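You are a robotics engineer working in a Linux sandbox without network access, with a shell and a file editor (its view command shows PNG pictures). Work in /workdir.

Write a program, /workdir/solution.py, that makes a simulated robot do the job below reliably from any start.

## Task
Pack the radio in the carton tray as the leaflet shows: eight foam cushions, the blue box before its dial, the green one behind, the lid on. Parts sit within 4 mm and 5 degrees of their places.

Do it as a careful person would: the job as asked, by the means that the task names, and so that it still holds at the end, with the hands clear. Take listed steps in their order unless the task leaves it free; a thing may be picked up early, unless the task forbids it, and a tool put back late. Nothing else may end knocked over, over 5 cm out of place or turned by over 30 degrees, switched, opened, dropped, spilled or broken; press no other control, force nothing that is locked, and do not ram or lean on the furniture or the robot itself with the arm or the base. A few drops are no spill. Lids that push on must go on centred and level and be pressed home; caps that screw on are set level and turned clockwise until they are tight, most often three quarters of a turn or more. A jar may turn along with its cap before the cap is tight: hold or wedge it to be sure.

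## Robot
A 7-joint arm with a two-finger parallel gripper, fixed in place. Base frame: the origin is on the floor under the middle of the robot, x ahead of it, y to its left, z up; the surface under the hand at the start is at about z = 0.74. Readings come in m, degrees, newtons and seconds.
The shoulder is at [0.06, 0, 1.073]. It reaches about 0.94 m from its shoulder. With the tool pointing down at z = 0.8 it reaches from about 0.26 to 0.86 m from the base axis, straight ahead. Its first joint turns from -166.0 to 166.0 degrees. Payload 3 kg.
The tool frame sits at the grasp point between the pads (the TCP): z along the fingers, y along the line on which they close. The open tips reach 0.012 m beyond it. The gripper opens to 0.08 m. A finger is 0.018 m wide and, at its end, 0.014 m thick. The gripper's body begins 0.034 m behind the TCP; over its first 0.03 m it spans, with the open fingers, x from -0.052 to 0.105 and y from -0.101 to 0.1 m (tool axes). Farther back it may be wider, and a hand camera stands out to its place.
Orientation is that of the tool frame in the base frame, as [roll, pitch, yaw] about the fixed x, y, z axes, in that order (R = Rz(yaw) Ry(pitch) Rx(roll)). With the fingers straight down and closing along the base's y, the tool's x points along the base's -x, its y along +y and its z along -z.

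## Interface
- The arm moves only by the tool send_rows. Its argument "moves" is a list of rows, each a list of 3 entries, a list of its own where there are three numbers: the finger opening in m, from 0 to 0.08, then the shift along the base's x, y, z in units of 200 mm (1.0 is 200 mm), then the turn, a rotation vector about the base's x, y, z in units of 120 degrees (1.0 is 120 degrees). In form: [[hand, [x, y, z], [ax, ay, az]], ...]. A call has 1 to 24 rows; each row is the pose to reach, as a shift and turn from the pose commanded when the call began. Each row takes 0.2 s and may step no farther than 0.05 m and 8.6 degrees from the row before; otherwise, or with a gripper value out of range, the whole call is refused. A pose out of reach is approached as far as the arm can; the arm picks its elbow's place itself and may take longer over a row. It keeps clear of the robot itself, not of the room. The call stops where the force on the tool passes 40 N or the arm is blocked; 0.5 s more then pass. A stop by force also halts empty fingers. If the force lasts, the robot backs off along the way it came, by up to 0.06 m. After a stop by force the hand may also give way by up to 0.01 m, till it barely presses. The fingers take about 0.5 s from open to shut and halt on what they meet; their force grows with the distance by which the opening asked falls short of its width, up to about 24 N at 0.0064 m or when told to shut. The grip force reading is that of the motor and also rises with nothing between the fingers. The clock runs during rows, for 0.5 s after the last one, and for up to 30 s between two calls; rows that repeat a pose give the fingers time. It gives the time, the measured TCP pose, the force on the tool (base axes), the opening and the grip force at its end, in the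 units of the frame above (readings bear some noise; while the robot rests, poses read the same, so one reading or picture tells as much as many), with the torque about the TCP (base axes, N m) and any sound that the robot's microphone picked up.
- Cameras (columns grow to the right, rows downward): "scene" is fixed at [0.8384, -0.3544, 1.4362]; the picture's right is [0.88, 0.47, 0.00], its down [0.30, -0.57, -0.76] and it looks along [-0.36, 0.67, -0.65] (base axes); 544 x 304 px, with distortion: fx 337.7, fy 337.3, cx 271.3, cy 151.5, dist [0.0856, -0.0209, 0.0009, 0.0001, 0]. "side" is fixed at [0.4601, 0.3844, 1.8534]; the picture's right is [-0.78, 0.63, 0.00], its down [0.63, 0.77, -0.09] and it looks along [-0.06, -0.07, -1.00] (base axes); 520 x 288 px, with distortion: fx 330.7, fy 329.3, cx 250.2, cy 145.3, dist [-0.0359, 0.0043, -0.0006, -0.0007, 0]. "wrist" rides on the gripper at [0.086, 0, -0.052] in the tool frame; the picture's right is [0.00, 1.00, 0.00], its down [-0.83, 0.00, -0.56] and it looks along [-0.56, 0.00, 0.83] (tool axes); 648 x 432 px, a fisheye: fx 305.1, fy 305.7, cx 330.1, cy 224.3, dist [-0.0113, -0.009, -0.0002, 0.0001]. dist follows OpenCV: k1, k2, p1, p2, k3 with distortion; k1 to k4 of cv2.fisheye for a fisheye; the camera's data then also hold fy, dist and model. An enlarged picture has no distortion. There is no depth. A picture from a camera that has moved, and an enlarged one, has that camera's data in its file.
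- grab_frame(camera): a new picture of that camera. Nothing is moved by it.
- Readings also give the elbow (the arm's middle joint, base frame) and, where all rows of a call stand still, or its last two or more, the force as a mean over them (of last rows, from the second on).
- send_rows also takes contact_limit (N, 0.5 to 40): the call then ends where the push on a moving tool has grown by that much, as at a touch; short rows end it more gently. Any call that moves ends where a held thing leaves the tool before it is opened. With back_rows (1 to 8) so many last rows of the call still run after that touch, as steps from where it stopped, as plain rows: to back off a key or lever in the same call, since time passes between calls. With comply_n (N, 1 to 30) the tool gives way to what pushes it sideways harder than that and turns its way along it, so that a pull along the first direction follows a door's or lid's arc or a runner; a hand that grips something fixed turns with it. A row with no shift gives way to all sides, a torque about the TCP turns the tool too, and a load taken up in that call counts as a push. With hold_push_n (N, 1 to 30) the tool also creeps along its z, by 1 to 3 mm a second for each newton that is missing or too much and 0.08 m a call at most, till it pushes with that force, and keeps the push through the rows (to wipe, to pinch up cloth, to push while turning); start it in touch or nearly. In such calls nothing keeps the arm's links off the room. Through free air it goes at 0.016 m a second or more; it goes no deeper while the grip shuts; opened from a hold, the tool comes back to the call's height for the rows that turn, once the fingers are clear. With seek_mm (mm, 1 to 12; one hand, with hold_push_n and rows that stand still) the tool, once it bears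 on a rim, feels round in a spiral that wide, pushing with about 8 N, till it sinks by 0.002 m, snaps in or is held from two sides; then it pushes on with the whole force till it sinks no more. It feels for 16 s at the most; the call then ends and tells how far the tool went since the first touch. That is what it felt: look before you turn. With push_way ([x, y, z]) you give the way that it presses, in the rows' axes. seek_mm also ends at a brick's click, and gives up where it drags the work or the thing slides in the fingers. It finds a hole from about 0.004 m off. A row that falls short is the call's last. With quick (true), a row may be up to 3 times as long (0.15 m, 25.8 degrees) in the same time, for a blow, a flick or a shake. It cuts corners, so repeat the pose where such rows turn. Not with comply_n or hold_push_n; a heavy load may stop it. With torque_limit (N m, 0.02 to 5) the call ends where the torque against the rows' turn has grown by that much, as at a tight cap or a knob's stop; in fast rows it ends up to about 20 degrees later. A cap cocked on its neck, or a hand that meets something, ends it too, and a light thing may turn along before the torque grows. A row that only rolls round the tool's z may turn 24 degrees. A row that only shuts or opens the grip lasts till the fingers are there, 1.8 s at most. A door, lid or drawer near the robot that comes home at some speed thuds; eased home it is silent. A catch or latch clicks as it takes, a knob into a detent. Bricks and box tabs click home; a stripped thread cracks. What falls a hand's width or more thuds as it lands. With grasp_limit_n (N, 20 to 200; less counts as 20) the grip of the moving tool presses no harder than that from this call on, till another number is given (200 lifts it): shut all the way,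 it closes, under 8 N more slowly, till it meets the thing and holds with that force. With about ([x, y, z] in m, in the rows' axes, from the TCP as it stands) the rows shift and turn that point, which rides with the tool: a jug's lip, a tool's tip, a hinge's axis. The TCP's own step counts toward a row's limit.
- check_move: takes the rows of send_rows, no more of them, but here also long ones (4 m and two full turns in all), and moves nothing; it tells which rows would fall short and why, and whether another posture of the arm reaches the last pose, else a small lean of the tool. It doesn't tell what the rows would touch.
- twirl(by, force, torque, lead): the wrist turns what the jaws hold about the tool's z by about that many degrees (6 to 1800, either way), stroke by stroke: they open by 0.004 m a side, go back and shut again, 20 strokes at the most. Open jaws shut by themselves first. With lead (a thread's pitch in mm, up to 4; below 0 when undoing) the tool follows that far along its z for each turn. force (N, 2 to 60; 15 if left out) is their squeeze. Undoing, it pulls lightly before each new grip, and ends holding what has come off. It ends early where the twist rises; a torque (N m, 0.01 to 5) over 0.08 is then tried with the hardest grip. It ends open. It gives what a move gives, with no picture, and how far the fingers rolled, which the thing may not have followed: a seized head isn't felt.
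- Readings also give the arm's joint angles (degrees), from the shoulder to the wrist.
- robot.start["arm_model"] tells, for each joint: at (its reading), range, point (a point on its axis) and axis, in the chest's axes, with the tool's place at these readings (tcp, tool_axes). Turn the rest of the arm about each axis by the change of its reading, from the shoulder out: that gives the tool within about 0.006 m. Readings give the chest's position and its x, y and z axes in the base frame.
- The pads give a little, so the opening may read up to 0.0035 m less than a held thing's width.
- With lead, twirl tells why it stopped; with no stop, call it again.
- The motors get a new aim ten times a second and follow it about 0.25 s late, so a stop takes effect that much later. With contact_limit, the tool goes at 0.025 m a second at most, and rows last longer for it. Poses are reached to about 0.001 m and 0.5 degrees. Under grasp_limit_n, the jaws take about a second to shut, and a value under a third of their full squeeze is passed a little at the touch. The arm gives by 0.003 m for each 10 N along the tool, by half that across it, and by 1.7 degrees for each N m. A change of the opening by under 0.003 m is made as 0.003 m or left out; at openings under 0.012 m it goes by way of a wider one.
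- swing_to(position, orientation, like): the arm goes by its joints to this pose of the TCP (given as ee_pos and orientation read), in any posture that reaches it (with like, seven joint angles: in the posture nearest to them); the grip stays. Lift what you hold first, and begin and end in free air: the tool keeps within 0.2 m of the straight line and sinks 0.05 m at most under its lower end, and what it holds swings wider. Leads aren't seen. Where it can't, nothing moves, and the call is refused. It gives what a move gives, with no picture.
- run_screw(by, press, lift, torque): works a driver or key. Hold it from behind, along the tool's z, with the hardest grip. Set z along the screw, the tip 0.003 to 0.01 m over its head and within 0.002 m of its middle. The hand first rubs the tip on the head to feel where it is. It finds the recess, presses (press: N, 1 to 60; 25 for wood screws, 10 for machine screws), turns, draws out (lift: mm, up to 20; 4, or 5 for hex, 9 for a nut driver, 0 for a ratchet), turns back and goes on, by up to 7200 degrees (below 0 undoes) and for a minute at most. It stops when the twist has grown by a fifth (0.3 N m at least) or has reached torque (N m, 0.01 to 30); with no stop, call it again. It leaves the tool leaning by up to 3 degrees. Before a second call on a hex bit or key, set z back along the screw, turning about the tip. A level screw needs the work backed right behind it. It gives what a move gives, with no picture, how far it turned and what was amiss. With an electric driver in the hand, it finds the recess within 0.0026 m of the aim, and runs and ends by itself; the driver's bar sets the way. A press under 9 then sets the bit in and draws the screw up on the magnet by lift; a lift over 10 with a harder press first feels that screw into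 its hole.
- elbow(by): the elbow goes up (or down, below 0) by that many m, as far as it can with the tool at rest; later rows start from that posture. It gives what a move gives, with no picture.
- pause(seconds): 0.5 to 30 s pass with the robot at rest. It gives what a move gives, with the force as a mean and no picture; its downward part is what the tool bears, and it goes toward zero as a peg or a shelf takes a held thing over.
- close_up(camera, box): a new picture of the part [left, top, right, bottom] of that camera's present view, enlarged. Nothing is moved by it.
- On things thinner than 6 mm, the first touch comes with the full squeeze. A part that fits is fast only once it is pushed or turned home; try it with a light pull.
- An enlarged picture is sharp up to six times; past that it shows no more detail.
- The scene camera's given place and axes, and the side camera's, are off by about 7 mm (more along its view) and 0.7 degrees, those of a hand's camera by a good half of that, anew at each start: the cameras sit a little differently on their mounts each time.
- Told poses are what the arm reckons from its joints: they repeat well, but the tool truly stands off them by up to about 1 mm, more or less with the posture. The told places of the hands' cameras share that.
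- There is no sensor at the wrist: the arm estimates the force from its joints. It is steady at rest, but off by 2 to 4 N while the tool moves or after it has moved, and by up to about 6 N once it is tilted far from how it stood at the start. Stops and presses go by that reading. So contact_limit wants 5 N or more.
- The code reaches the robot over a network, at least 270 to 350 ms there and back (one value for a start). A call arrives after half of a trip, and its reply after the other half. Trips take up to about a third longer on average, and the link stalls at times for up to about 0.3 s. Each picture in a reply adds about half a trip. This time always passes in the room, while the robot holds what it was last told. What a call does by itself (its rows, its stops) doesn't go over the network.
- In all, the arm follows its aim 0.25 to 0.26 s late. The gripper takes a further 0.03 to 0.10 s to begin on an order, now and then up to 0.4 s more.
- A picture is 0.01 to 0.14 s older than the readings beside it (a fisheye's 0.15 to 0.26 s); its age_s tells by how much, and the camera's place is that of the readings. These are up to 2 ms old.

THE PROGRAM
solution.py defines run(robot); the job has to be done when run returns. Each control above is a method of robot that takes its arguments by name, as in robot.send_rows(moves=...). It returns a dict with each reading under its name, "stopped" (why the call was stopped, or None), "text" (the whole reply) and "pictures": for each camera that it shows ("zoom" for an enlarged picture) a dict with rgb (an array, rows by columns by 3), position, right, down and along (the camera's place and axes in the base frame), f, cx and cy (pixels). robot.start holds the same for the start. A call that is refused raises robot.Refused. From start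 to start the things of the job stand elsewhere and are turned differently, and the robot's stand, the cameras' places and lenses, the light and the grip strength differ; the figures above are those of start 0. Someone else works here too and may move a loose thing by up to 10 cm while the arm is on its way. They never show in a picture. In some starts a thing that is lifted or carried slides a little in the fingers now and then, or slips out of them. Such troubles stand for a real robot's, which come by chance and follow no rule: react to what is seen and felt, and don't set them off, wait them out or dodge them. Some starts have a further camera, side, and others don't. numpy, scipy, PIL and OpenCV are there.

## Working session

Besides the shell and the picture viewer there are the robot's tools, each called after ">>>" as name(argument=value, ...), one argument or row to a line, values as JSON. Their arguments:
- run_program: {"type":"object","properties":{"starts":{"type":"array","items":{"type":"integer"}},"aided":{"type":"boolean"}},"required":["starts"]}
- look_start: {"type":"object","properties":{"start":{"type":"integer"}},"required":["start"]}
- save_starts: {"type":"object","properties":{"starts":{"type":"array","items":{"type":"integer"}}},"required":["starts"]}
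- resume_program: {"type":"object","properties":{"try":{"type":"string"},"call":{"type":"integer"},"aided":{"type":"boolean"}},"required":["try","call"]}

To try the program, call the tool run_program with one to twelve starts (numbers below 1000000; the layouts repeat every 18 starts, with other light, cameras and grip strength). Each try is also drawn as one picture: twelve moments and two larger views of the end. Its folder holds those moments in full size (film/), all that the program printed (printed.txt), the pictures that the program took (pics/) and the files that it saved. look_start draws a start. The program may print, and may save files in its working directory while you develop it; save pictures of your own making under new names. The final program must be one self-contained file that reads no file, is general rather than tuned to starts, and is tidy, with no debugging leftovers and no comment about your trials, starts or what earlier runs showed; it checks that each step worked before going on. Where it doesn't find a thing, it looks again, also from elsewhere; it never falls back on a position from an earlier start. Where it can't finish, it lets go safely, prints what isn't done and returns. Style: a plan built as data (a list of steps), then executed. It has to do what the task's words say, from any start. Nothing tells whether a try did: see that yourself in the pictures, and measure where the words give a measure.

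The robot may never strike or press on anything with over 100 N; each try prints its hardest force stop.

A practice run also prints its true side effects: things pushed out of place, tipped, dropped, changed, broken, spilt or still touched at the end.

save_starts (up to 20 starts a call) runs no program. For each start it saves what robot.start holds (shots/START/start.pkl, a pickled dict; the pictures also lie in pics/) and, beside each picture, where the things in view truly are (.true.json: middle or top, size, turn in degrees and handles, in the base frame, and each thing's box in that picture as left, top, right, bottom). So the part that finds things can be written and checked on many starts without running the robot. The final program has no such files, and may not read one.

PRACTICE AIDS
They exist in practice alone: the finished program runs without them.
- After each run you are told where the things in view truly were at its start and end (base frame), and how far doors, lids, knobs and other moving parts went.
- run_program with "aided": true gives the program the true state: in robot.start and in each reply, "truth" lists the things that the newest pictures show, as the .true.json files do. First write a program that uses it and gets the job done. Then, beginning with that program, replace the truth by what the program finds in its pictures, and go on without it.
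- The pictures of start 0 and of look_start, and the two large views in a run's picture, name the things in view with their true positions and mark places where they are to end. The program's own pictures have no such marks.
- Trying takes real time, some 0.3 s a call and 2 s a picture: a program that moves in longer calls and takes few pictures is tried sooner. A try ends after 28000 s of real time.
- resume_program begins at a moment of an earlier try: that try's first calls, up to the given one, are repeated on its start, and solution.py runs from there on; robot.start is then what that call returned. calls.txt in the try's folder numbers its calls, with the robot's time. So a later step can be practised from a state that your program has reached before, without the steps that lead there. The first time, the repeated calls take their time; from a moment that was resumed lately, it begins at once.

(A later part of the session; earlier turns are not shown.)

```bash
cd /workdir; cat src/30_vision.py src/40_arm.py
```

```text
# ---------------------------------------------------------------- seeing

Fit = namedtuple("Fit", "parts score count change", defaults=[None])
BLURS = (4.0, 2.0, 1.0)
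FEWEST_POINTS = 12


def freedom(shift, turn, stretch=1e-5):
    """How far a pose may be off: millimetres along and degrees about each axis, and a share of its width."""
    return np.r_[np.multiply(shift, MM), np.multiply(turn, DEG), stretch]


def sample(image, pixels):
    places = pixels.reshape(-1, pixels.shape[-2], 2).astype(np.float32)
    values = cv2.remap(image, places, None, cv2.INTER_LINEAR, borderMode=cv2.BORDER_REPLICATE)
    return values.reshape(pixels.shape[:-1] + image.shape[2:])


def doubled(normals):
    """Directions at twice their angle, so that opposite ones are alike."""
    return np.stack([normals[..., 0] ** 2 - normals[..., 1] ** 2, 2 * normals[..., 0] * normals[..., 1]], axis=-1)


def hue_of(rgb):
    logs = np.log(rgb + 12)
    return logs[..., [0, 2]] - logs[..., [1]]


def likeness(rgb, shape):
    """1 where the colour is the shape's, falling to 0 for other colours."""
    hue = hue_of(rgb)
    return np.clip(1 - norm(hue - np.clip(hue, *shape.colour), axis=-1) / 0.06, 0, 1).astype(np.float32)


def grain_of(rgb):
    """The doubled normal of the edge at each pixel: of length 1 at a clear edge, short in a plain area."""
    layers = np.dstack([np.log(rgb.mean(axis=2) + 30), 1.5 * hue_of(cv2.GaussianBlur(rgb, None, 0.8))])
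    slopes = np.stack([cv2.Sobel(layers, -1, 1, 0), cv2.Sobel(layers, -1, 0, 1)], axis=-1) / 8
    return doubled(slopes).sum(axis=2) / ((slopes ** 2).sum(axis=(2, 3))[..., None] + 0.015 ** 2)


def told_pose(picture):
    axes = np.column_stack([picture["right"], picture["down"], picture["along"]])
    return pose(picture["position"], Rotation.from_matrix(axes).as_rotvec())


class View:
    """A picture of the wrist camera, which is told to sit at mount on the tool and is off that by skew."""

    def __init__(self, picture, opening, mount, skew):
        self.rgb = cv2.GaussianBlur(picture["rgb"].astype(np.float32), None, 0.6)
        self.focus = np.array([picture["f"], picture["fy"]])
        self.centre = np.array([picture["cx"], picture["cy"]])
        self.bend = np.r_[picture["dist"][3::-1], 1]
        self.told = told_pose(picture)
        self.camera = self.told @ skew
        self.tool = self.told @ inv(mount)
        self.hand = np.vstack([finger_blocks(opening), HAND[:1]])
        grain = grain_of(self.rgb)
        self.grain = {blur: cv2.GaussianBlur(grain, None, blur) for blur in BLURS}

    def project(self, points, camera=None):
        local = apply(inv(self.camera if camera is None else camera), points)
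        angle = np.arctan2(norm(local[..., :2], axis=-1), local[..., 2]).clip(max=1.3)
        return self.centre + self.focus * unit(local[..., :2]) * (angle * np.polyval(self.bend, angle ** 2))[..., None]

    def ahead(self, level):
        """The x and y at which the camera's axis meets that level."""
        eye, along = self.camera[:3, 3], self.camera[:3, 2]
        return eye[:2] + along[:2] * (level - eye[2]) / along[2]

    def shows(self, points, parts=()):
        """Which points are in the picture, hidden neither by the hand nor by one of the parts."""
        pixels = self.project(points)
        shown = ((pixels > 4) & (pixels < np.subtract(self.rgb.shape[1::-1], 5))).all(axis=1)
        shown &= norm((pixels - self.centre) / self.focus, axis=1) < 56 * DEG
        for frame, blocks in [(self.tool, self.hand)] + [(part.pose, part.shape.blocks) for part in parts]:
            back = inv(frame)
            shown[shown] = ~blocked(apply(back, points[shown]), apply(back, self.camera[:3, 3]), blocks)
        return shown

    def edges(self, part, everything):
        """The part's edge points that are in view; a rounded edge is seen where the line of sight grazes it."""
        points, along, first, second, convex = part.shape.edges
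        rays = apply(inv(part.pose), self.camera[:3, 3]) - points
        facing = np.column_stack([(unit(rays) * first).sum(axis=1), (unit(rays) * second).sum(axis=1)])
        outline = convex & (facing.prod(axis=1) < 0)
        outward = unit(np.where(outline[:, None], abs(facing[:, 1:]) * first + abs(facing[:, :1]) * second,
                                first + second))
        seen = outline | (facing.min(axis=1) > 0.05)
        seen &= self.shows(apply(part.pose, points + 0.2 * MM * (first + second)), everything)
        points = apply(part.pose, points + part.shape.rounding[:, None] * (outward - first - second))[seen]
        pixels = self.project(points)
        ways = unit(self.project(points + MM * along[seen] @ part.pose[:3, :3].T) - pixels)
        blur = 0.5 * part.shape.rounding * ~outline * self.focus[0] / norm(rays, axis=1)
        return points, pixels, ways[:, ::-1] * (1, -1), blur[seen]


@dataclass
class Sight:
    """Edge points in a view: their pixels, their edges' normals there, and how blurred those are."""
    view: View
    points: np.ndarray
    pixels: np.ndarray
    normals: np.ndarray
    blur: np.ndarray

    def agreement(self, blur=BLURS[-1], shifts=0):
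        """For each point, how well the picture has an edge there that runs the right way."""
        return (sample(self.view.grain[blur], self.pixels + shifts) * doubled(self.normals)).sum(axis=-1)

    def snapped(self, reach):
        """The pixels moved across their edges onto the picture's, without those that meet none."""
        steps = np.arange(-reach - 1, reach + 1.1, 0.5)
        across = self.pixels[:, None] + steps[:, None] * self.normals[:, None]
        ways = self.normals[:, None, ::-1] * (1, -1)
        lines = np.mean([sample(self.view.rgb, across + side * ways) for side in (-3, -1.5, 0, 1.5, 3)], axis=0)
        slope = norm(lines[:, 2:] - lines[:, :-2], axis=-1) / (norm(lines.mean(axis=1), axis=-1)[:, None] + 50)
        before, here, after = slope[:, :-2], slope[:, 1:-1], slope[:, 2:]
        peaks = ((here >= before) & (here > after)) * here * np.exp(-2 * (steps[2:-2] / reach) ** 2)
        best = np.arange(len(peaks)), peaks.argmax(axis=1)
        offsets = steps[2:-2][best[1]] + 0.25 * ((after - before) / (abs(2 * here - before - after) + 1e-9))[best]
        pixels = self.pixels + offsets[:, None] * self.normals
        blur = np.hypot(self.blur, 0.03 / (here[best] + 1e-9))
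        met = peaks[best] > 0.01
        return Sight(self.view, self.points[met], pixels[met], self.normals[met], blur[met])

    def shifts(self, move, camera=None):
        return self.view.project(apply(move, self.points), camera) - self.pixels

    def misfit(self, move, camera=None):
        return (self.shifts(move, camera) * self.normals).sum(axis=1) / np.hypot(0.8, self.blur)


def sights_of(views, parts, others):
    """What each of the views shows of the parts, if that is enough to go by."""
    sights = [Sight(view, *map(np.concatenate, zip(*[view.edges(part, [*parts, *others]) for part in parts])))
              for view in views]
    return [sight for sight in sights if len(sight.points) >= FEWEST_POINTS]


def best_change(errors, spread, first):
    """The change, expected to be of about the size of spread, that makes all errors but the stray ones small."""
    def costs(scaled):
        gaps = errors(scaled * spread)
        return np.r_[np.sign(gaps) * np.sqrt(np.log1p(gaps ** 2)), scaled]

    return least_squares(costs, first / spread, xtol=1e-4, ftol=1e-4, max_nfev=25).x * spread


def search(sights, spread, frame):
    """Tries many changes of pose, ever closer to those that agree best with the pictures."""
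    slopes = [(sight, 10 * np.array([sight.shifts(motion(frame, change)) for change in np.diag(spread / 10)]))
              for sight in sights]
    across = np.hstack([(slope * sight.normals).sum(axis=2) for sight, slope in slopes])
    pixels_moved = np.sqrt((across ** 2).mean(axis=1)) + 1e-6
    random = np.random.default_rng(0)
    tries = np.vstack([0 * spread, random.normal(size=(1500, len(spread)))])
    for blur in np.repeat(BLURS, 2):
        scores = np.hstack([sight.agreement(blur, np.tensordot(tries, slope, 1)) for sight, slope in slopes])
        best = tries[np.argsort(0.003 * (tries ** 2).sum(axis=1) - scores.mean(axis=1))[:30]]
        jitter = random.normal(size=(600, len(spread))) * np.minimum(0.6 * blur / pixels_moved, 0.4)
        tries = np.vstack([best, np.repeat(best, 20, axis=0) + jitter])
    return best[0] * spread


def judge(views, parts, others):
    """Scores parts where they are taken to be, from 0 to 1, by their edges and their upper faces' colour."""
    sights = sights_of(views, parts, others)
    if not sights:
        return Fit(parts, 0.0, 0)
    colours = []
    for view, part in itertools.product(views, parts):
        skin = apply(part.pose, part.shape.skin)
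        colours.extend(likeness(sample(view.rgb, view.project(skin)), part.shape)[view.shows(skin, [*parts, *others])])
    colour = min(np.mean(colours) / 0.6, 1) if len(colours) > 3 else 1
    agreement = np.concatenate([sight.agreement() for sight in sights])
    return Fit(parts, agreement.mean() * colour, len(agreement))


def evidence(found):
    """Grows with each edge point that the pictures bear out and falls with each that they don't."""
    return (found.score - 0.35) * found.count


def fit(views, parts, others, spread, frame=None):
    """Moves the parts, as one body and by about spread along the frame's axes, to where the pictures have them."""
    frame = parts[0].pose if frame is None else frame
    change = 0 * spread
    for reach in (None, 4, 3, 2):
        back = inv(motion(frame, change))
        sights = sights_of(views, moved(parts, motion(frame, change)), others)
        if sights and reach is None:
            change = search(sights, spread, frame)
        elif sights:
            sights = [sight.snapped(reach) for sight in sights]
            change = best_change(lambda new: np.hstack([sight.misfit(motion(frame, new) @ back) for sight in sights]),
                                 spread, change)
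    return judge(views, moved(parts, motion(frame, change)), others)._replace(change=change)


def fit_warily(views, parts, others, spreads, frame):
    """The fit within the first, narrow spread, unless that within the second is clearly better."""
    narrow, wide = [fit(views, parts, others, spread, frame) for spread in spreads]
    return wide if wide.score > narrow.score + 0.03 else narrow


def guises(part):
    """What else a part with this outline could be: a cushion opens up or down, towards any corner."""
    if part.shape in CAPS:
        return [Part(shape, part.pose @ upright(0, 0, 0, turn * 90 * DEG)) for shape in CAPS for turn in range(4)]
    return [part] + [Part(part.shape, part.pose @ upright(0, 0, 0, np.pi))] * (part.shape in LYING)


def recognise(views, part, others, spread):
    """Fits a loose part, then takes the guise that the pictures bear out best."""
    found = fit(views, [part], others, spread)
    likeliest = sorted(guises(found.parts[0]), key=lambda guise: -evidence(judge(views, [guise], others)))
    return max([fit(views, [guise], others, spread / 3) for guise in likeliest[:2]], key=evidence)


def spot(view, shape, count, ground=TABLE_Z + 5 * MM):
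    """Likely poses of such a part at that height, found by its top face in a picture redrawn as from above."""
    step = max(shape.size[0] / 45, 2 * MM)
    level = ground + shape.size[2]
    eye, along = view.camera[:3, 3], view.camera[:3, 2]
    extent = np.arange(-1.1, 1.1, step / (eye[2] - level)) * (eye[2] - level)
    x, y = np.meshgrid(*[extent + eye[axis] + along[axis] * (eye[2] - level) for axis in (0, 1)])
    places = np.dstack([x, y, np.full_like(x, level)])
    blurred = cv2.GaussianBlur(view.rgb, None, 0.3 * step * view.focus[0] / (eye[2] - level))
    above = sample(blurred, view.project(places))
    shown = view.shows(places.reshape(-1, 3)).reshape(x.shape).astype(np.float32)
    grain = cv2.GaussianBlur(grain_of(above), None, 1.0) * shown[..., None]
    layers = [grain[..., 0], grain[..., 1], likeness(above, shape) * shown]

    outline = abs(shape.edges.points[:, 2] - shape.size[2]) < 0.5 * MM
    radius = int(norm(shape.size[:2]) / 2 / step) + 1
    cells = np.dstack([*np.meshgrid(*[np.arange(-radius, radius + 1) * step] * 2), np.zeros((2 * radius + 1,) * 2)])
    yaws = np.arange(0, shape.period, 6 * DEG)
    scores = []
    for yaw in yaws:
        turn = upright(0, 0, 0, yaw)
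        columns, rows = (apply(turn, shape.edges.points[outline])[:, :2] / step + radius).round().astype(int).T
        rim = np.zeros(cells.shape[:2] + (2,))
        np.add.at(rim, (rows, columns), -doubled(apply(turn, shape.edges.along[outline])) / outline.sum())
        face = (abs(apply(inv(turn), cells)[..., :2]) < shape.size[:2] / 2 - step).all(axis=-1)
        first, second, colour = (cv2.filter2D(layer, -1, kernel, borderType=cv2.BORDER_CONSTANT)
                                 for layer, kernel in zip(layers, (rim[..., 0], rim[..., 1], face / face.sum())))
        scores.append((first + second) * colour)
    best, best_yaw = np.max(scores, axis=0), yaws[np.argmax(scores, axis=0)]
    poses = []
    while len(poses) < count and best.max() > 0.12:
        peak = np.unravel_index(best.argmax(), best.shape)
        poses.append(upright(x[peak], y[peak], ground, best_yaw[peak]))
        best[np.hypot(x - x[peak], y - y[peak]) < 0.4 * shape.size[1]] = 0
    return poses


def likely_middles(views, shape, others, random):
    """Points over the table, and their odds of being the middle of a blob of the shape's colour in the views."""
    count = (300, 1000)
    heights = TABLE_Z + shape.size.min() / 2 + random.exponential(0.03, count)
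    middles = np.dstack([*random.uniform(-0.35, 0.35, (2, *count)), heights])
    middles[..., :2] += random.choice([view.ahead(TABLE_Z) for view in views], count)
    odds, sightings = np.ones(count), np.zeros(count)
    for view in views:
        colour = likeness(view.rgb, shape)
        blobs = cv2.GaussianBlur(colour, None, 5) - cv2.GaussianBlur(colour, None, norm(shape.size) * view.focus[0])
        shown = view.shows(middles.reshape(-1, 3), others).reshape(count)
        odds[shown] *= 0.1 + 5 * sample(blobs, view.project(middles))[shown].clip(min=0)
        sightings += shown
    odds = (odds * (sightings > 1) + 1e-9).ravel()
    return middles.reshape(-1, 3), odds / odds.sum()


def spot_fallen(views, shape, others, count):
    """Likely poses of a part that may lie tilted: random tries, the best of which climb to where they fit."""
    points, along, first, second, _ = edges_of(np.array([[-shape.size / 2, shape.size / 2]]), 1)

    def scores(tries, blur):
        turns = Rotation.from_rotvec(tries[:, 3:]).as_matrix().transpose(0, 2, 1)
        places = tries[:, None, :3] + points @ turns
        total = 0
        for view in views:
            rays = view.camera[:3, 3] - places
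            seen = np.maximum(((first @ turns) * rays).sum(axis=-1), ((second @ turns) * rays).sum(axis=-1)) > 0
            pixels = view.project(places)
            ways = unit(view.project(places + MM * along @ turns) - pixels)
            total -= (sample(view.grain[blur], pixels) * doubled(ways) * seen[..., None]).sum(axis=(1, 2))
        return total

    random = np.random.default_rng(0)
    turns = Rotation.random(200000, random_state=random)
    turns = turns[turns.apply((0, 0, 1))[:, 2] > np.cos(55 * DEG)].as_rotvec()
    middles, odds = likely_middles(views, shape, others, random)
    tries = np.hstack([random.choice(middles, len(turns), p=odds), turns])
    best = tries[np.argsort(-np.hstack([scores(some, BLURS[0]) for some in np.array_split(tries, 10)]))[:250]]
    for blur in np.repeat(BLURS, (4, 2, 1)):
        jitter = blur * MM * np.repeat([1, 2.5 / norm(shape.size)], 3) * random.normal(size=(20, len(best), 6))
        tries = best + jitter * np.linspace(0, 1.5, 20)[:, None, None]
        results = scores(tries.reshape(-1, 6), blur).reshape(20, -1)
        best = tries[results.argmax(axis=0), np.arange(len(best))]
    best = best[np.argsort(-results.max(axis=0))]
    poses = []
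    while len(poses) < count and len(best):
        poses.append(pose(best[0, :3], best[0, 3:]) @ pose((0, 0, -shape.size[2] / 2)))
        best = best[norm(best[:, :3] - best[0, :3], axis=1) > 15 * MM]
    return poses


def calibrate(views, tray):
    """The camera's skew on its mount that makes views of the tray from several sides agree."""
    sights = []
    for view in views:
        found = fit([view], [tray], [], freedom((5, 5, 4), (0.5, 0.5, 1.5)))
        if found.score > 0.6:
            sights.append((sights_of([view], found.parts, [])[0].snapped(2), inv(found.parts[0].pose)))
    if len(sights) < 4:
        return None
    level = levelled(tray.pose, TABLE_Z)

    def errors(change):
        skew, tray_pose = pose(change[:3], change[3:6]), level @ upright(*change[6:8], 0, change[8])
        return np.hstack([sight.misfit(tray_pose @ back, sight.view.told @ skew) for sight, back in sights])

    change = best_change(errors, np.r_[freedom((4, 4, 6), (0.5, 0.5, 0.5))[:6], 0.01, 0.01, 3 * DEG], np.zeros(9))
    return pose(change[:3], change[3:6]) if np.median(abs(errors(change))) < 0.8 else None


# ---------------------------------------------------------------- the arm

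SHOULDER = np.array([0.06, 0.0, 1.073])
FINGERS_DOWN = np.diag([-1.0, 1.0, -1.0, 1.0])
WIDE_OPEN = 0.08


def tool_at(position, heading, pitch=0.0):
    """Fingers down, the camera looking along the heading; a pitch above zero lifts the camera's side."""
    return upright(*position, heading) @ FINGERS_DOWN @ pose(turn=(0, pitch, 0))


def bearing(position):
    return np.arctan2(position[1] - SHOULDER[1], position[0] - SHOULDER[0])


def around(azimuth, radius, height):
    return np.array([SHOULDER[0] + radius * np.cos(azimuth), SHOULDER[1] + radius * np.sin(azimuth), height])


def wrist_turn(tool):
    """How far the last joint stands from the middle of its range."""
    return wrap(yaw_of(tool @ FINGERS_DOWN) - bearing(tool[:3, 3]) - 45 * DEG)


def wrist_of(tool):
    """The wrist's place, and the directions of the forearm and of the link after it, with the elbow upright."""
    along = tool[:3, 2]
    flange = tool[:3, 3] - SHOULDER - 0.207 * along
    forearm = unit(flange * (1, 1, 0))
    for _ in range(3):
        link = unit(forearm - (forearm @ along) * along)
        wrist = flange - 0.088 * link
        bend = np.arccos(min((wrist @ wrist + 0.393 ** 2 - 0.327 ** 2) / (2 * 0.393 * norm(wrist)), 1))
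        slope = np.arcsin(unit(wrist)[2]) - bend - 12 * DEG
        forearm = np.r_[unit(wrist[:2]) * np.cos(slope), np.sin(slope)]
    return SHOULDER + wrist, forearm, link


def reachable(tool):
    """Whether the arm gets there with a bent elbow, a wrist that bends the usual way and room left in the last joint."""
    wrist, forearm, link = wrist_of(tool)
    outward = around(bearing(wrist), 1, 0) - around(0, 0, 0)
    last_joint = wrap(np.arctan2(-link @ tool[:3, 1], -link @ tool[:3, 0]) - 45 * DEG)
    return (0.28 < norm(wrist - SHOULDER) < 0.705 and forearm @ tool[:3, 2] < np.cos(10 * DEG)
            and link @ outward > 0.1 and abs(last_joint) < 135 * DEG and -tool[2, 2] > np.cos(63 * DEG))


def waypoints(start, goal, step):
    """Poses on an arc round the robot to the goal, turning the way round that the last joint allows."""
    ends = []
    for tool in (start, goal):
        azimuth = bearing(tool[:3, 3])
        heading = wrist_turn(tool) + azimuth + 45 * DEG
        lean = turn_of(tool @ inv(tool_at((0, 0, 0), heading)))
        ends.append(np.r_[azimuth, norm(tool[:2, 3] - SHOULDER[:2]), tool[2, 3], heading, lean])
    change = ends[1] - ends[0]
    length = norm(change[:3] * (max(ends[0][1], ends[1][1]), 1, 1))
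    count = int(max(length / step, (abs(change[3]) + norm(change[4:])) / (8 * DEG))) + 1
    return [pose(around(*at[:3]), at[4:]) @ tool_at((0, 0, 0), at[3]) for at in np.linspace(*ends, count + 1)[1:]]


class Arm:
    """Moves the tool to poses in the base frame.

    Rows count from the commanded pose, so that pose (aim) is kept here and checked against the readings.
    """

    def __init__(self, robot):
        self.robot = robot
        self.read(robot.start)
        self.aim = self.tool.copy()
        self.agreed = 1
        self.opening = WIDE_OPEN
        self.loaded = False

    def read(self, reply):
        turn = Rotation.from_euler("xyz", reply["orientation"], degrees=True).as_rotvec()
        self.tool = pose(reply["ee_pos"], turn)
        self.width = reply["gripper_width"]
        self.force = np.array(reply["contact_force"])
        self.elbow = np.array(reply["elbow"])
        self.twisted = abs(reply["joint angles"][2]) > 75
        self.stopped = reply["stopped"]

    def send(self, poses, openings=None, **options):
        openings = [self.opening] * len(poses) if openings is None else openings
        rows = [[float(opening), ((to[:3, 3] - self.aim[:3, 3]) / 0.2).tolist(),
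                 (turn_of(to @ inv(self.aim)) / (120 * DEG)).tolist()] for to, opening in zip(poses, openings)]
        self.opening = openings[-1]
        self.read(self.robot.send_rows(moves=rows, **options))
        self.aim = poses[-1].copy()
        arrived = not self.stopped and norm(self.tool[:3, 3] - self.aim[:3, 3]) < 6 * MM
        if not arrived:
            self.aim, self.agreed = self.tool.copy(), 0
        if self.loaded and (self.width < 4 * MM or "left the tool" in str(self.stopped)):
            raise Dropped
        return arrived

    def move(self, *goals, step=0.04, touch=None):
        """Goes through the goals, and ends early at a push of touch newtons. Tells whether it arrived."""
        poses = [self.aim]
        for goal in goals:
            poses += waypoints(poses[-1], goal, step) + [goal]
        options = {"contact_limit": touch} if touch else {}
        for first in range(1, len(poses), 20):
            if not self.send(poses[first:first + 20], **options):
                return False
            sideways = (self.elbow - SHOULDER) @ (around(bearing(self.aim[:3, 3]) + 90 * DEG, 1, 0) - around(0, 0, 0))
            if abs(sideways) > 0.12 and not touch:
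                self.read(self.robot.elbow(by=0.2))
        if not self.loaded and not touch:
            self.agreed += 1
            share = max(1 / self.agreed, 0.1)
            shift = share * (self.tool[:3, 3] - self.aim[:3, 3])
            self.aim[:3, :3] = pose(turn=share * turn_of(self.tool @ inv(self.aim)))[:3, :3] @ self.aim[:3, :3]
            self.aim[:3, 3] += shift
        return True

    def swing(self, goal):
        """Goes to a pose in free air by the joints, which also sets the elbow upright. Tells whether it arrived."""
        angles = Rotation.from_matrix(goal[:3, :3]).as_euler("xyz", degrees=True).tolist()
        posture = [float(bearing(goal[:3, 3]) / DEG), 15, 0, 95, 0, 80, 0]
        try:
            self.read(self.robot.swing_to(position=goal[:3, 3].tolist(), orientation=angles, like=posture))
        except self.robot.Refused:
            return False
        self.aim, self.agreed = self.tool.copy(), 0
        return not self.stopped

    def wipe(self, shift, push):
        """Draws the tool along by the shift while it keeps pushing downwards with that many newtons."""
        poses = [pose(share * shift) @ self.aim for share in np.r_[0, 0, 0, np.linspace(0, 1, 21)]]
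        self.send(poses, hold_push_n=push, push_way=[0, 0, -1])
        self.aim, self.agreed = self.tool.copy(), 0

    def set_fingers(self, opening, **options):
        self.send([self.aim], [opening], **options)
```

```bash
cd /workdir; cat src/50_scene.py
```

```text
# ---------------------------------------------------------------- the scene

ROUGHLY = freedom((6, 6, 3), (0.2, 0.2, 4))
NEARBY = freedom((8, 8, 4), (2, 2, 5))
LEVEL = freedom((3, 3, 0.4), (0.15, 0.15, 1.5))
CLOSELY = freedom((1.2, 1.2, 0.4), (0.15, 0.15, 0.8))
UNMOVED = freedom((0.3, 0.3, 0.3), (0.1, 0.1, 0.15))
STAYED = freedom((0.15, 1.2, 0.15), (1, 0.1, 1))
SLID = freedom((3, 1.2, 4), (1, 3, 1))
GOOD_SCORE = 0.55
BOARD_Z = TABLE_Z + 10 * MM
LOOKOUT_Z = 1.11
HOVER = 0.05
# Rounds of places to look from, as degrees round the robot and metres from it.
LOOKOUTS = ([(80, 0.64), (65, 0.48), (45, 0.6), (25, 0.48), (10, 0.66), (-10, 0.55)],
            [(100, 0.55), (75, 0.5), (55, 0.7), (35, 0.42), (25, 0.7), (0, 0.45), (-20, 0.68), (-45, 0.55)],
            [(130, 0.55), (90, 0.7), (55, 0.45), (40, 0.72), (10, 0.55), (-5, 0.72), (-70, 0.55), (-105, 0.55)])
# Degrees of heading, metres and degrees of pitch from which the tray is seen to calibrate the camera.
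STATIONS = ((-70, 0.3, 0), (-10, 0.22, -12), (45, 0.33, 15), (105, 0.22, 0), (165, 0.3, 0), (45, 0.24, -20))
HAND_POINTS = np.concatenate([np.mgrid[low[0]:high[0]:9j, low[1]:high[1]:17j, low[2]:high[2]:3j].reshape(3, -1).T
                              for low, high in HAND])
WRIST_POINTS = 0.065 * unit(np.array(list(itertools.product((-1, 0, 1), (-1, 0, 1), (-1, 0)))))


@functools.cache
def finger_points(opening):
    return edges_of(finger_blocks(opening), 3 * MM).points


def is_clear(tools, opening, obstacles, aside, above, load=()):
    """Whether the hand, with the points of its load, keeps these margins from the obstacles and the boards."""
    bulk = np.vstack([points for tool in tools
                      for points in (apply(tool, np.vstack([HAND_POINTS, *load])), wrist_of(tool)[0] + WRIST_POINTS)])
    fingers = np.vstack([apply(tool, finger_points(opening)) for tool in tools])
    return (bulk[:, 2].min() > BOARD_Z + above and fingers[:, 2].min() > TABLE_Z - 2 * MM
            and not touches(np.vstack([bulk, fingers]), obstacles, aside, above))


def collides(part, others):
    """Whether the part would fill some of the same space as one of the others."""
    def enters(first, second):
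        points = apply(inv(second.pose) @ first.pose, first.shape.core)
        return inside(points, second.shape.body + [[3 * MM], [-3 * MM]]).any()

    return any(enters(part, other) or enters(other, part) for other in others)


class Scene:
    """Knows where the parts are (loose, held or in the pack, which begins with the tray) and moves among them."""

    def __init__(self, robot, shapes):
        self.robot = robot
        self.arm = Arm(robot)
        self.mount = inv(self.arm.tool) @ told_pose(robot.start["pictures"]["wrist"])
        self.skew = np.eye(4)
        self.names = Counter(shape.name for shape in shapes)
        self.loose, self.pack, self.first_places, self.racks = [], [], [], {}
        self.held = self.grip = self.grip_width = None

    def standing(self, *but):
        return [part for part in self.loose + self.pack if part not in but]

    def obstacles(self, *but):
        return self.standing(*but) + list(self.racks.values())

    def missing(self):
        return self.names - Counter(part.shape.name for part in self.standing())

    def go_high(self, goal):
        """Rises clear of everything and swings to a pose up there, which also untwists the arm."""
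        if self.arm.aim[2, 3] < LOOKOUT_Z - 0.02:
            self.arm.move(raised(self.arm.aim, LOOKOUT_Z - self.arm.aim[2, 3]))
        return self.arm.swing(goal)

    def travel(self, goal):
        """Goes up, across and down to the goal, no higher than the parts on the way call for."""
        if self.arm.twisted and not self.held:
            self.go_high(tool_at(around(bearing(goal[:3, 3]), 0.55, LOOKOUT_Z), bearing(goal[:3, 3])))
        start = self.arm.aim
        load = [apply(inv(self.grip), self.held.shape.edges.points)] if self.held else []
        for height in np.arange(min(start[2, 3], goal[2, 3]), 1.3, 0.01):
            ends = [raised(end, max(height - end[2, 3], 0)) for end in (start, goal)]
            if is_clear(waypoints(*ends, 0.02), self.arm.opening, self.obstacles(), 15 * MM, 12 * MM, load):
                break
        if self.held:
            return self.arm.move(*ends) and self.arm.move(goal, touch=12)
        return self.arm.move(*ends, goal)

    def look(self):
        picture = self.robot.grab_frame(camera="wrist")["pictures"]["wrist"]
        return [View(picture, self.arm.width, self.mount, self.skew)]

    def look_at(self, target, distance, headings, pitches=(0, -10, -20, -30)):
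        """The view of the target from the first of the headings and pitches that the arm can take, if any."""
        in_view = apply(self.mount, distance * np.array([0, -np.sin(8 * DEG), np.cos(8 * DEG)]))
        for pitch, heading in itertools.product(np.multiply(pitches, DEG), headings):
            tool = tool_at(target - apply(tool_at((0, 0, 0), heading, pitch), in_view), heading, pitch)
            if reachable(tool) and is_clear([tool], self.arm.opening, self.obstacles(), 15 * MM, 20 * MM):
                return self.look() if self.travel(tool) else []
        return []

    def look_round(self, target, distance, yaw, pitches=(-10, -20, 0, -30)):
        """Two views of the target, along or square to that yaw, from as near the robot's side as can be."""
        headings = yaw + np.arange(4) * 90 * DEG
        views = []
        for heading in sorted(headings, key=lambda heading: abs(wrap(heading - bearing(target) - 10 * DEG))):
            if len(views) < 2:
                views += self.look_at(target, distance, heading + np.array([0, 20, -20]) * DEG, pitches)
        return views

    def missing_shapes(self):
        """What the missing parts can look like; at the start, nothing has fallen over yet."""
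        return [shape for shape in SHAPES if shape.name in self.missing() and (self.pack or shape not in LYING)]

    def adopt(self, fits, views):
        """Adds the fitted parts, the most evident first. With a calibrated camera, all views have to bear them out."""
        for found in sorted(fits, key=evidence, reverse=True):
            part, = found.parts
            if found.score > 0.5 and part.shape.name in self.missing() and not collides(part, self.standing()):
                found = fit(views, [part], self.standing(), NEARBY) if self.pack else found
                if found.score > 0.5 and part.middle[2] > TABLE_Z:
                    self.loose += found.parts

    def discover(self, views):
        """Adds the missing parts that the views show: those that stand level, and then any that lie tilted."""
        self.adopt([recognise([view], Part(shape, place), self.standing(), ROUGHLY)
                    for view, shape in itertools.product(views, self.missing_shapes())
                    for place in spot(view, shape, 8 if shape in CAPS else 3)
                    if not collides(Part(shape, place), self.standing())], views)
        if self.pack and len(views) > 1:
            self.adopt([recognise(views, Part(shape, place), self.standing(), NEARBY)
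                        for shape in self.missing_shapes() for place in spot_fallen(views, shape, self.standing(), 3)],
                       views)

    def survey(self):
        """Looks over the table, each time from other places, until no part is missing."""
        for lookouts in LOOKOUTS:
            if not self.missing():
                return
            tools = [tool_at(around(azimuth * DEG, radius, LOOKOUT_Z), azimuth * DEG, 12 * DEG)
                     for azimuth, radius in lookouts]
            if norm(tools[-1] - self.arm.aim) < norm(tools[0] - self.arm.aim):
                tools.reverse()
            self.discover([view for tool in tools if self.go_high(tool) for view in self.look()])

    def search_round(self, place, guesses=()):
        """Looks for the missing parts near a place where one was last known to be, and then all over the table."""
        headings = bearing(place) + np.add.outer([-60, 0, 60], [0, 30, -30]) * DEG
        views = [view for choices in headings for view in self.look_at((*place[:2], BOARD_Z), 0.38, choices)]
        if self.pack:
            self.see_group(views, self.pack, (CLOSELY, ROUGHLY))
        self.adopt([recognise(views, guess, self.standing(), NEARBY) for guess in guesses], views)
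        self.discover(views)
        self.survey()

    def inspect(self, part):
        """Looks closely at a loose part, across its corners, and returns it as it is seen, or None if it is gone."""
        views = self.look_round(part.middle, 0.12 + norm(part.shape.size), yaw_of(part.pose) + 45 * DEG)
        self.loose.remove(part)
        found = recognise(views, part, self.standing(), NEARBY)
        if found.score < GOOD_SCORE:
            self.search_round(part.middle)
            return None
        part, = found.parts
        if lean_of(part.pose) < 2 * DEG:
            part, = fit(views, [Part(part.shape, levelled(part.pose, part.pose[2, 3]))], self.standing(), CLOSELY).parts
        self.loose.append(part)
        return part

    def locate(self, name, order=lambda part: 0):
        """The first loose part of that name in the given order, freshly seen, or None if it had to be sought anew."""
        if all(part.shape.name != name for part in self.loose):
            self.survey()
        known = [part for part in self.loose if part.shape.name == name]
        if not known:
            raise Trouble(f"no {name} is to be seen")
        return self.inspect(min(known, key=order))

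    def begin(self):
        """Finds the parts, and by the tray how the camera sits on the hand."""
        tray = self.locate(TRAY.name)
        if not tray:
            return
        views = [view for turn, distance, pitch in STATIONS
                 for view in self.look_at(tray.middle, distance, [bearing(tray.middle) + turn * DEG], [pitch])]
        skew = calibrate(views, tray)
        if skew is None:
            return
        self.skew = skew
        if tray := self.inspect(tray):
            self.loose.remove(tray)
            self.pack = [Part(TRAY, levelled(tray.pose, TABLE_Z))]
            self.first_places = [Part(part.shape, levelled(part.pose, BOARD_Z)) for part in self.loose]

    def beyond(self, point):
        """How far the point lies outside the stretch of table on which the parts stood at the start."""
        outlines = np.vstack([part.outline[:, :2] for part in self.first_places + self.pack])
        return max(-cv2.pointPolygonTest(cv2.convexHull(outlines.astype(np.float32)), point[:2], True), 0)

    def take(self, part, taken, width):
        """Notes that the fingers hold the part, which counts as taken from now on, where it is that wide."""
        self.loose.remove(part)
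        self.held, self.grip, self.grip_width = taken, inv(taken.pose) @ self.arm.tool, width
        self.arm.loaded = True
        if part.shape in BOXES:
            self.racks.setdefault(part.shape, Part(RACK, raised(part.pose, -2 * MM)))

    def let_go(self):
        """Opens the fingers just enough, lifts the hand and returns the part as it was left."""
        arm = self.arm
        arm.loaded = False
        arm.set_fingers(min(self.grip_width + 12 * MM, WIDE_OPEN))
        part, self.held = Part(self.held.shape, arm.tool @ inv(self.grip)), None
        arm.move(raised(arm.aim, HOVER), step=0.02)
        return part

    def squashed(self):
        """The held part as it looks: a soft one shrinks as a whole along the line on which the fingers close."""
        share = min((self.arm.width + 0.6 * MM) / self.grip_width, 1) if self.held.shape.soft else 1
        return Part(self.held.shape, self.arm.tool @ np.diag([1, share, 1, 1]) @ inv(self.grip))

    def see_held(self, views):
        """Updates the grip and tells whether the held part was seen; it has slid only if that fits clearly better."""
        stretch = 0.6 * MM / self.arm.width if self.held.shape.soft else 1e-5
        spreads = [np.r_[spread[:6], stretch] for spread in (STAYED, SLID)]
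        found = fit_warily(views, [self.squashed()], self.standing(), spreads, self.arm.tool)
        if found.score > GOOD_SCORE:
            self.grip = self.grip @ inv(pose(found.change[:3], found.change[3:6]))
        return found.score > GOOD_SCORE

    def see_group(self, views, group, spreads, least=GOOD_SCORE):
        """Updates the places of parts that stand together, and tells whether they were seen."""
        middle = raised(group[0].pose, np.mean([part.middle[2] for part in group]) - group[0].pose[2, 3])
        others = self.standing(*group) + ([self.squashed()] if self.held else [])
        found = fit_warily(views, group, others, spreads, middle)
        if found.score < least or found.count < 80:
            return False
        for part in group:
            part.pose = motion(middle, found.change * (1, 1, 0, 0, 0, 1, 0)) @ part.pose
        return True

    def see_pack(self, pitch):
        """Two views in which the pack is seen; if it isn't where it was, it is sought from above first."""
        for distance, least in ((0.36, GOOD_SCORE), (0.42, GOOD_SCORE), (None, 0.3)):
            yaw = yaw_of(self.pack[0].pose)
            middle = np.mean([part.middle for part in self.pack], axis=0)
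            views = self.look_round(middle, 0.28, yaw + 45 * DEG, (pitch, -20, 0, -30))
            if self.see_group(views, self.pack, (CLOSELY, ROUGHLY), least):
                return views
            if distance:
                self.find_pack(self.look_round(middle, distance, yaw, (10, 0, -10)))
        raise Trouble("the pack isn't to be seen")

    def find_pack(self, views):
        """Moves the pack to where the views best bear it out, going by the tray's rim or the radio's top."""
        moves = [np.eye(4)]
        for view, base in itertools.product(views, [part for part in self.pack if part.shape in (TRAY, RADIO)]):
            for place in spot(view, base.shape, 3, base.pose[2, 3]):
                yaw = yaw_of(base.pose) + wrap(yaw_of(place) - yaw_of(base.pose), np.pi)
                if norm(place[:3, 3] - base.pose[:3, 3]) < 0.15:
                    moves.append(upright(*place[:3, 3], yaw) @ inv(base.pose))
        best = max([fit(views, moved(self.pack, move), self.loose, ROUGHLY) for move in moves], key=evidence)
        for part, seen in zip(self.pack, best.parts):
            part.pose = levelled(seen.pose, part.pose[2, 3])
```

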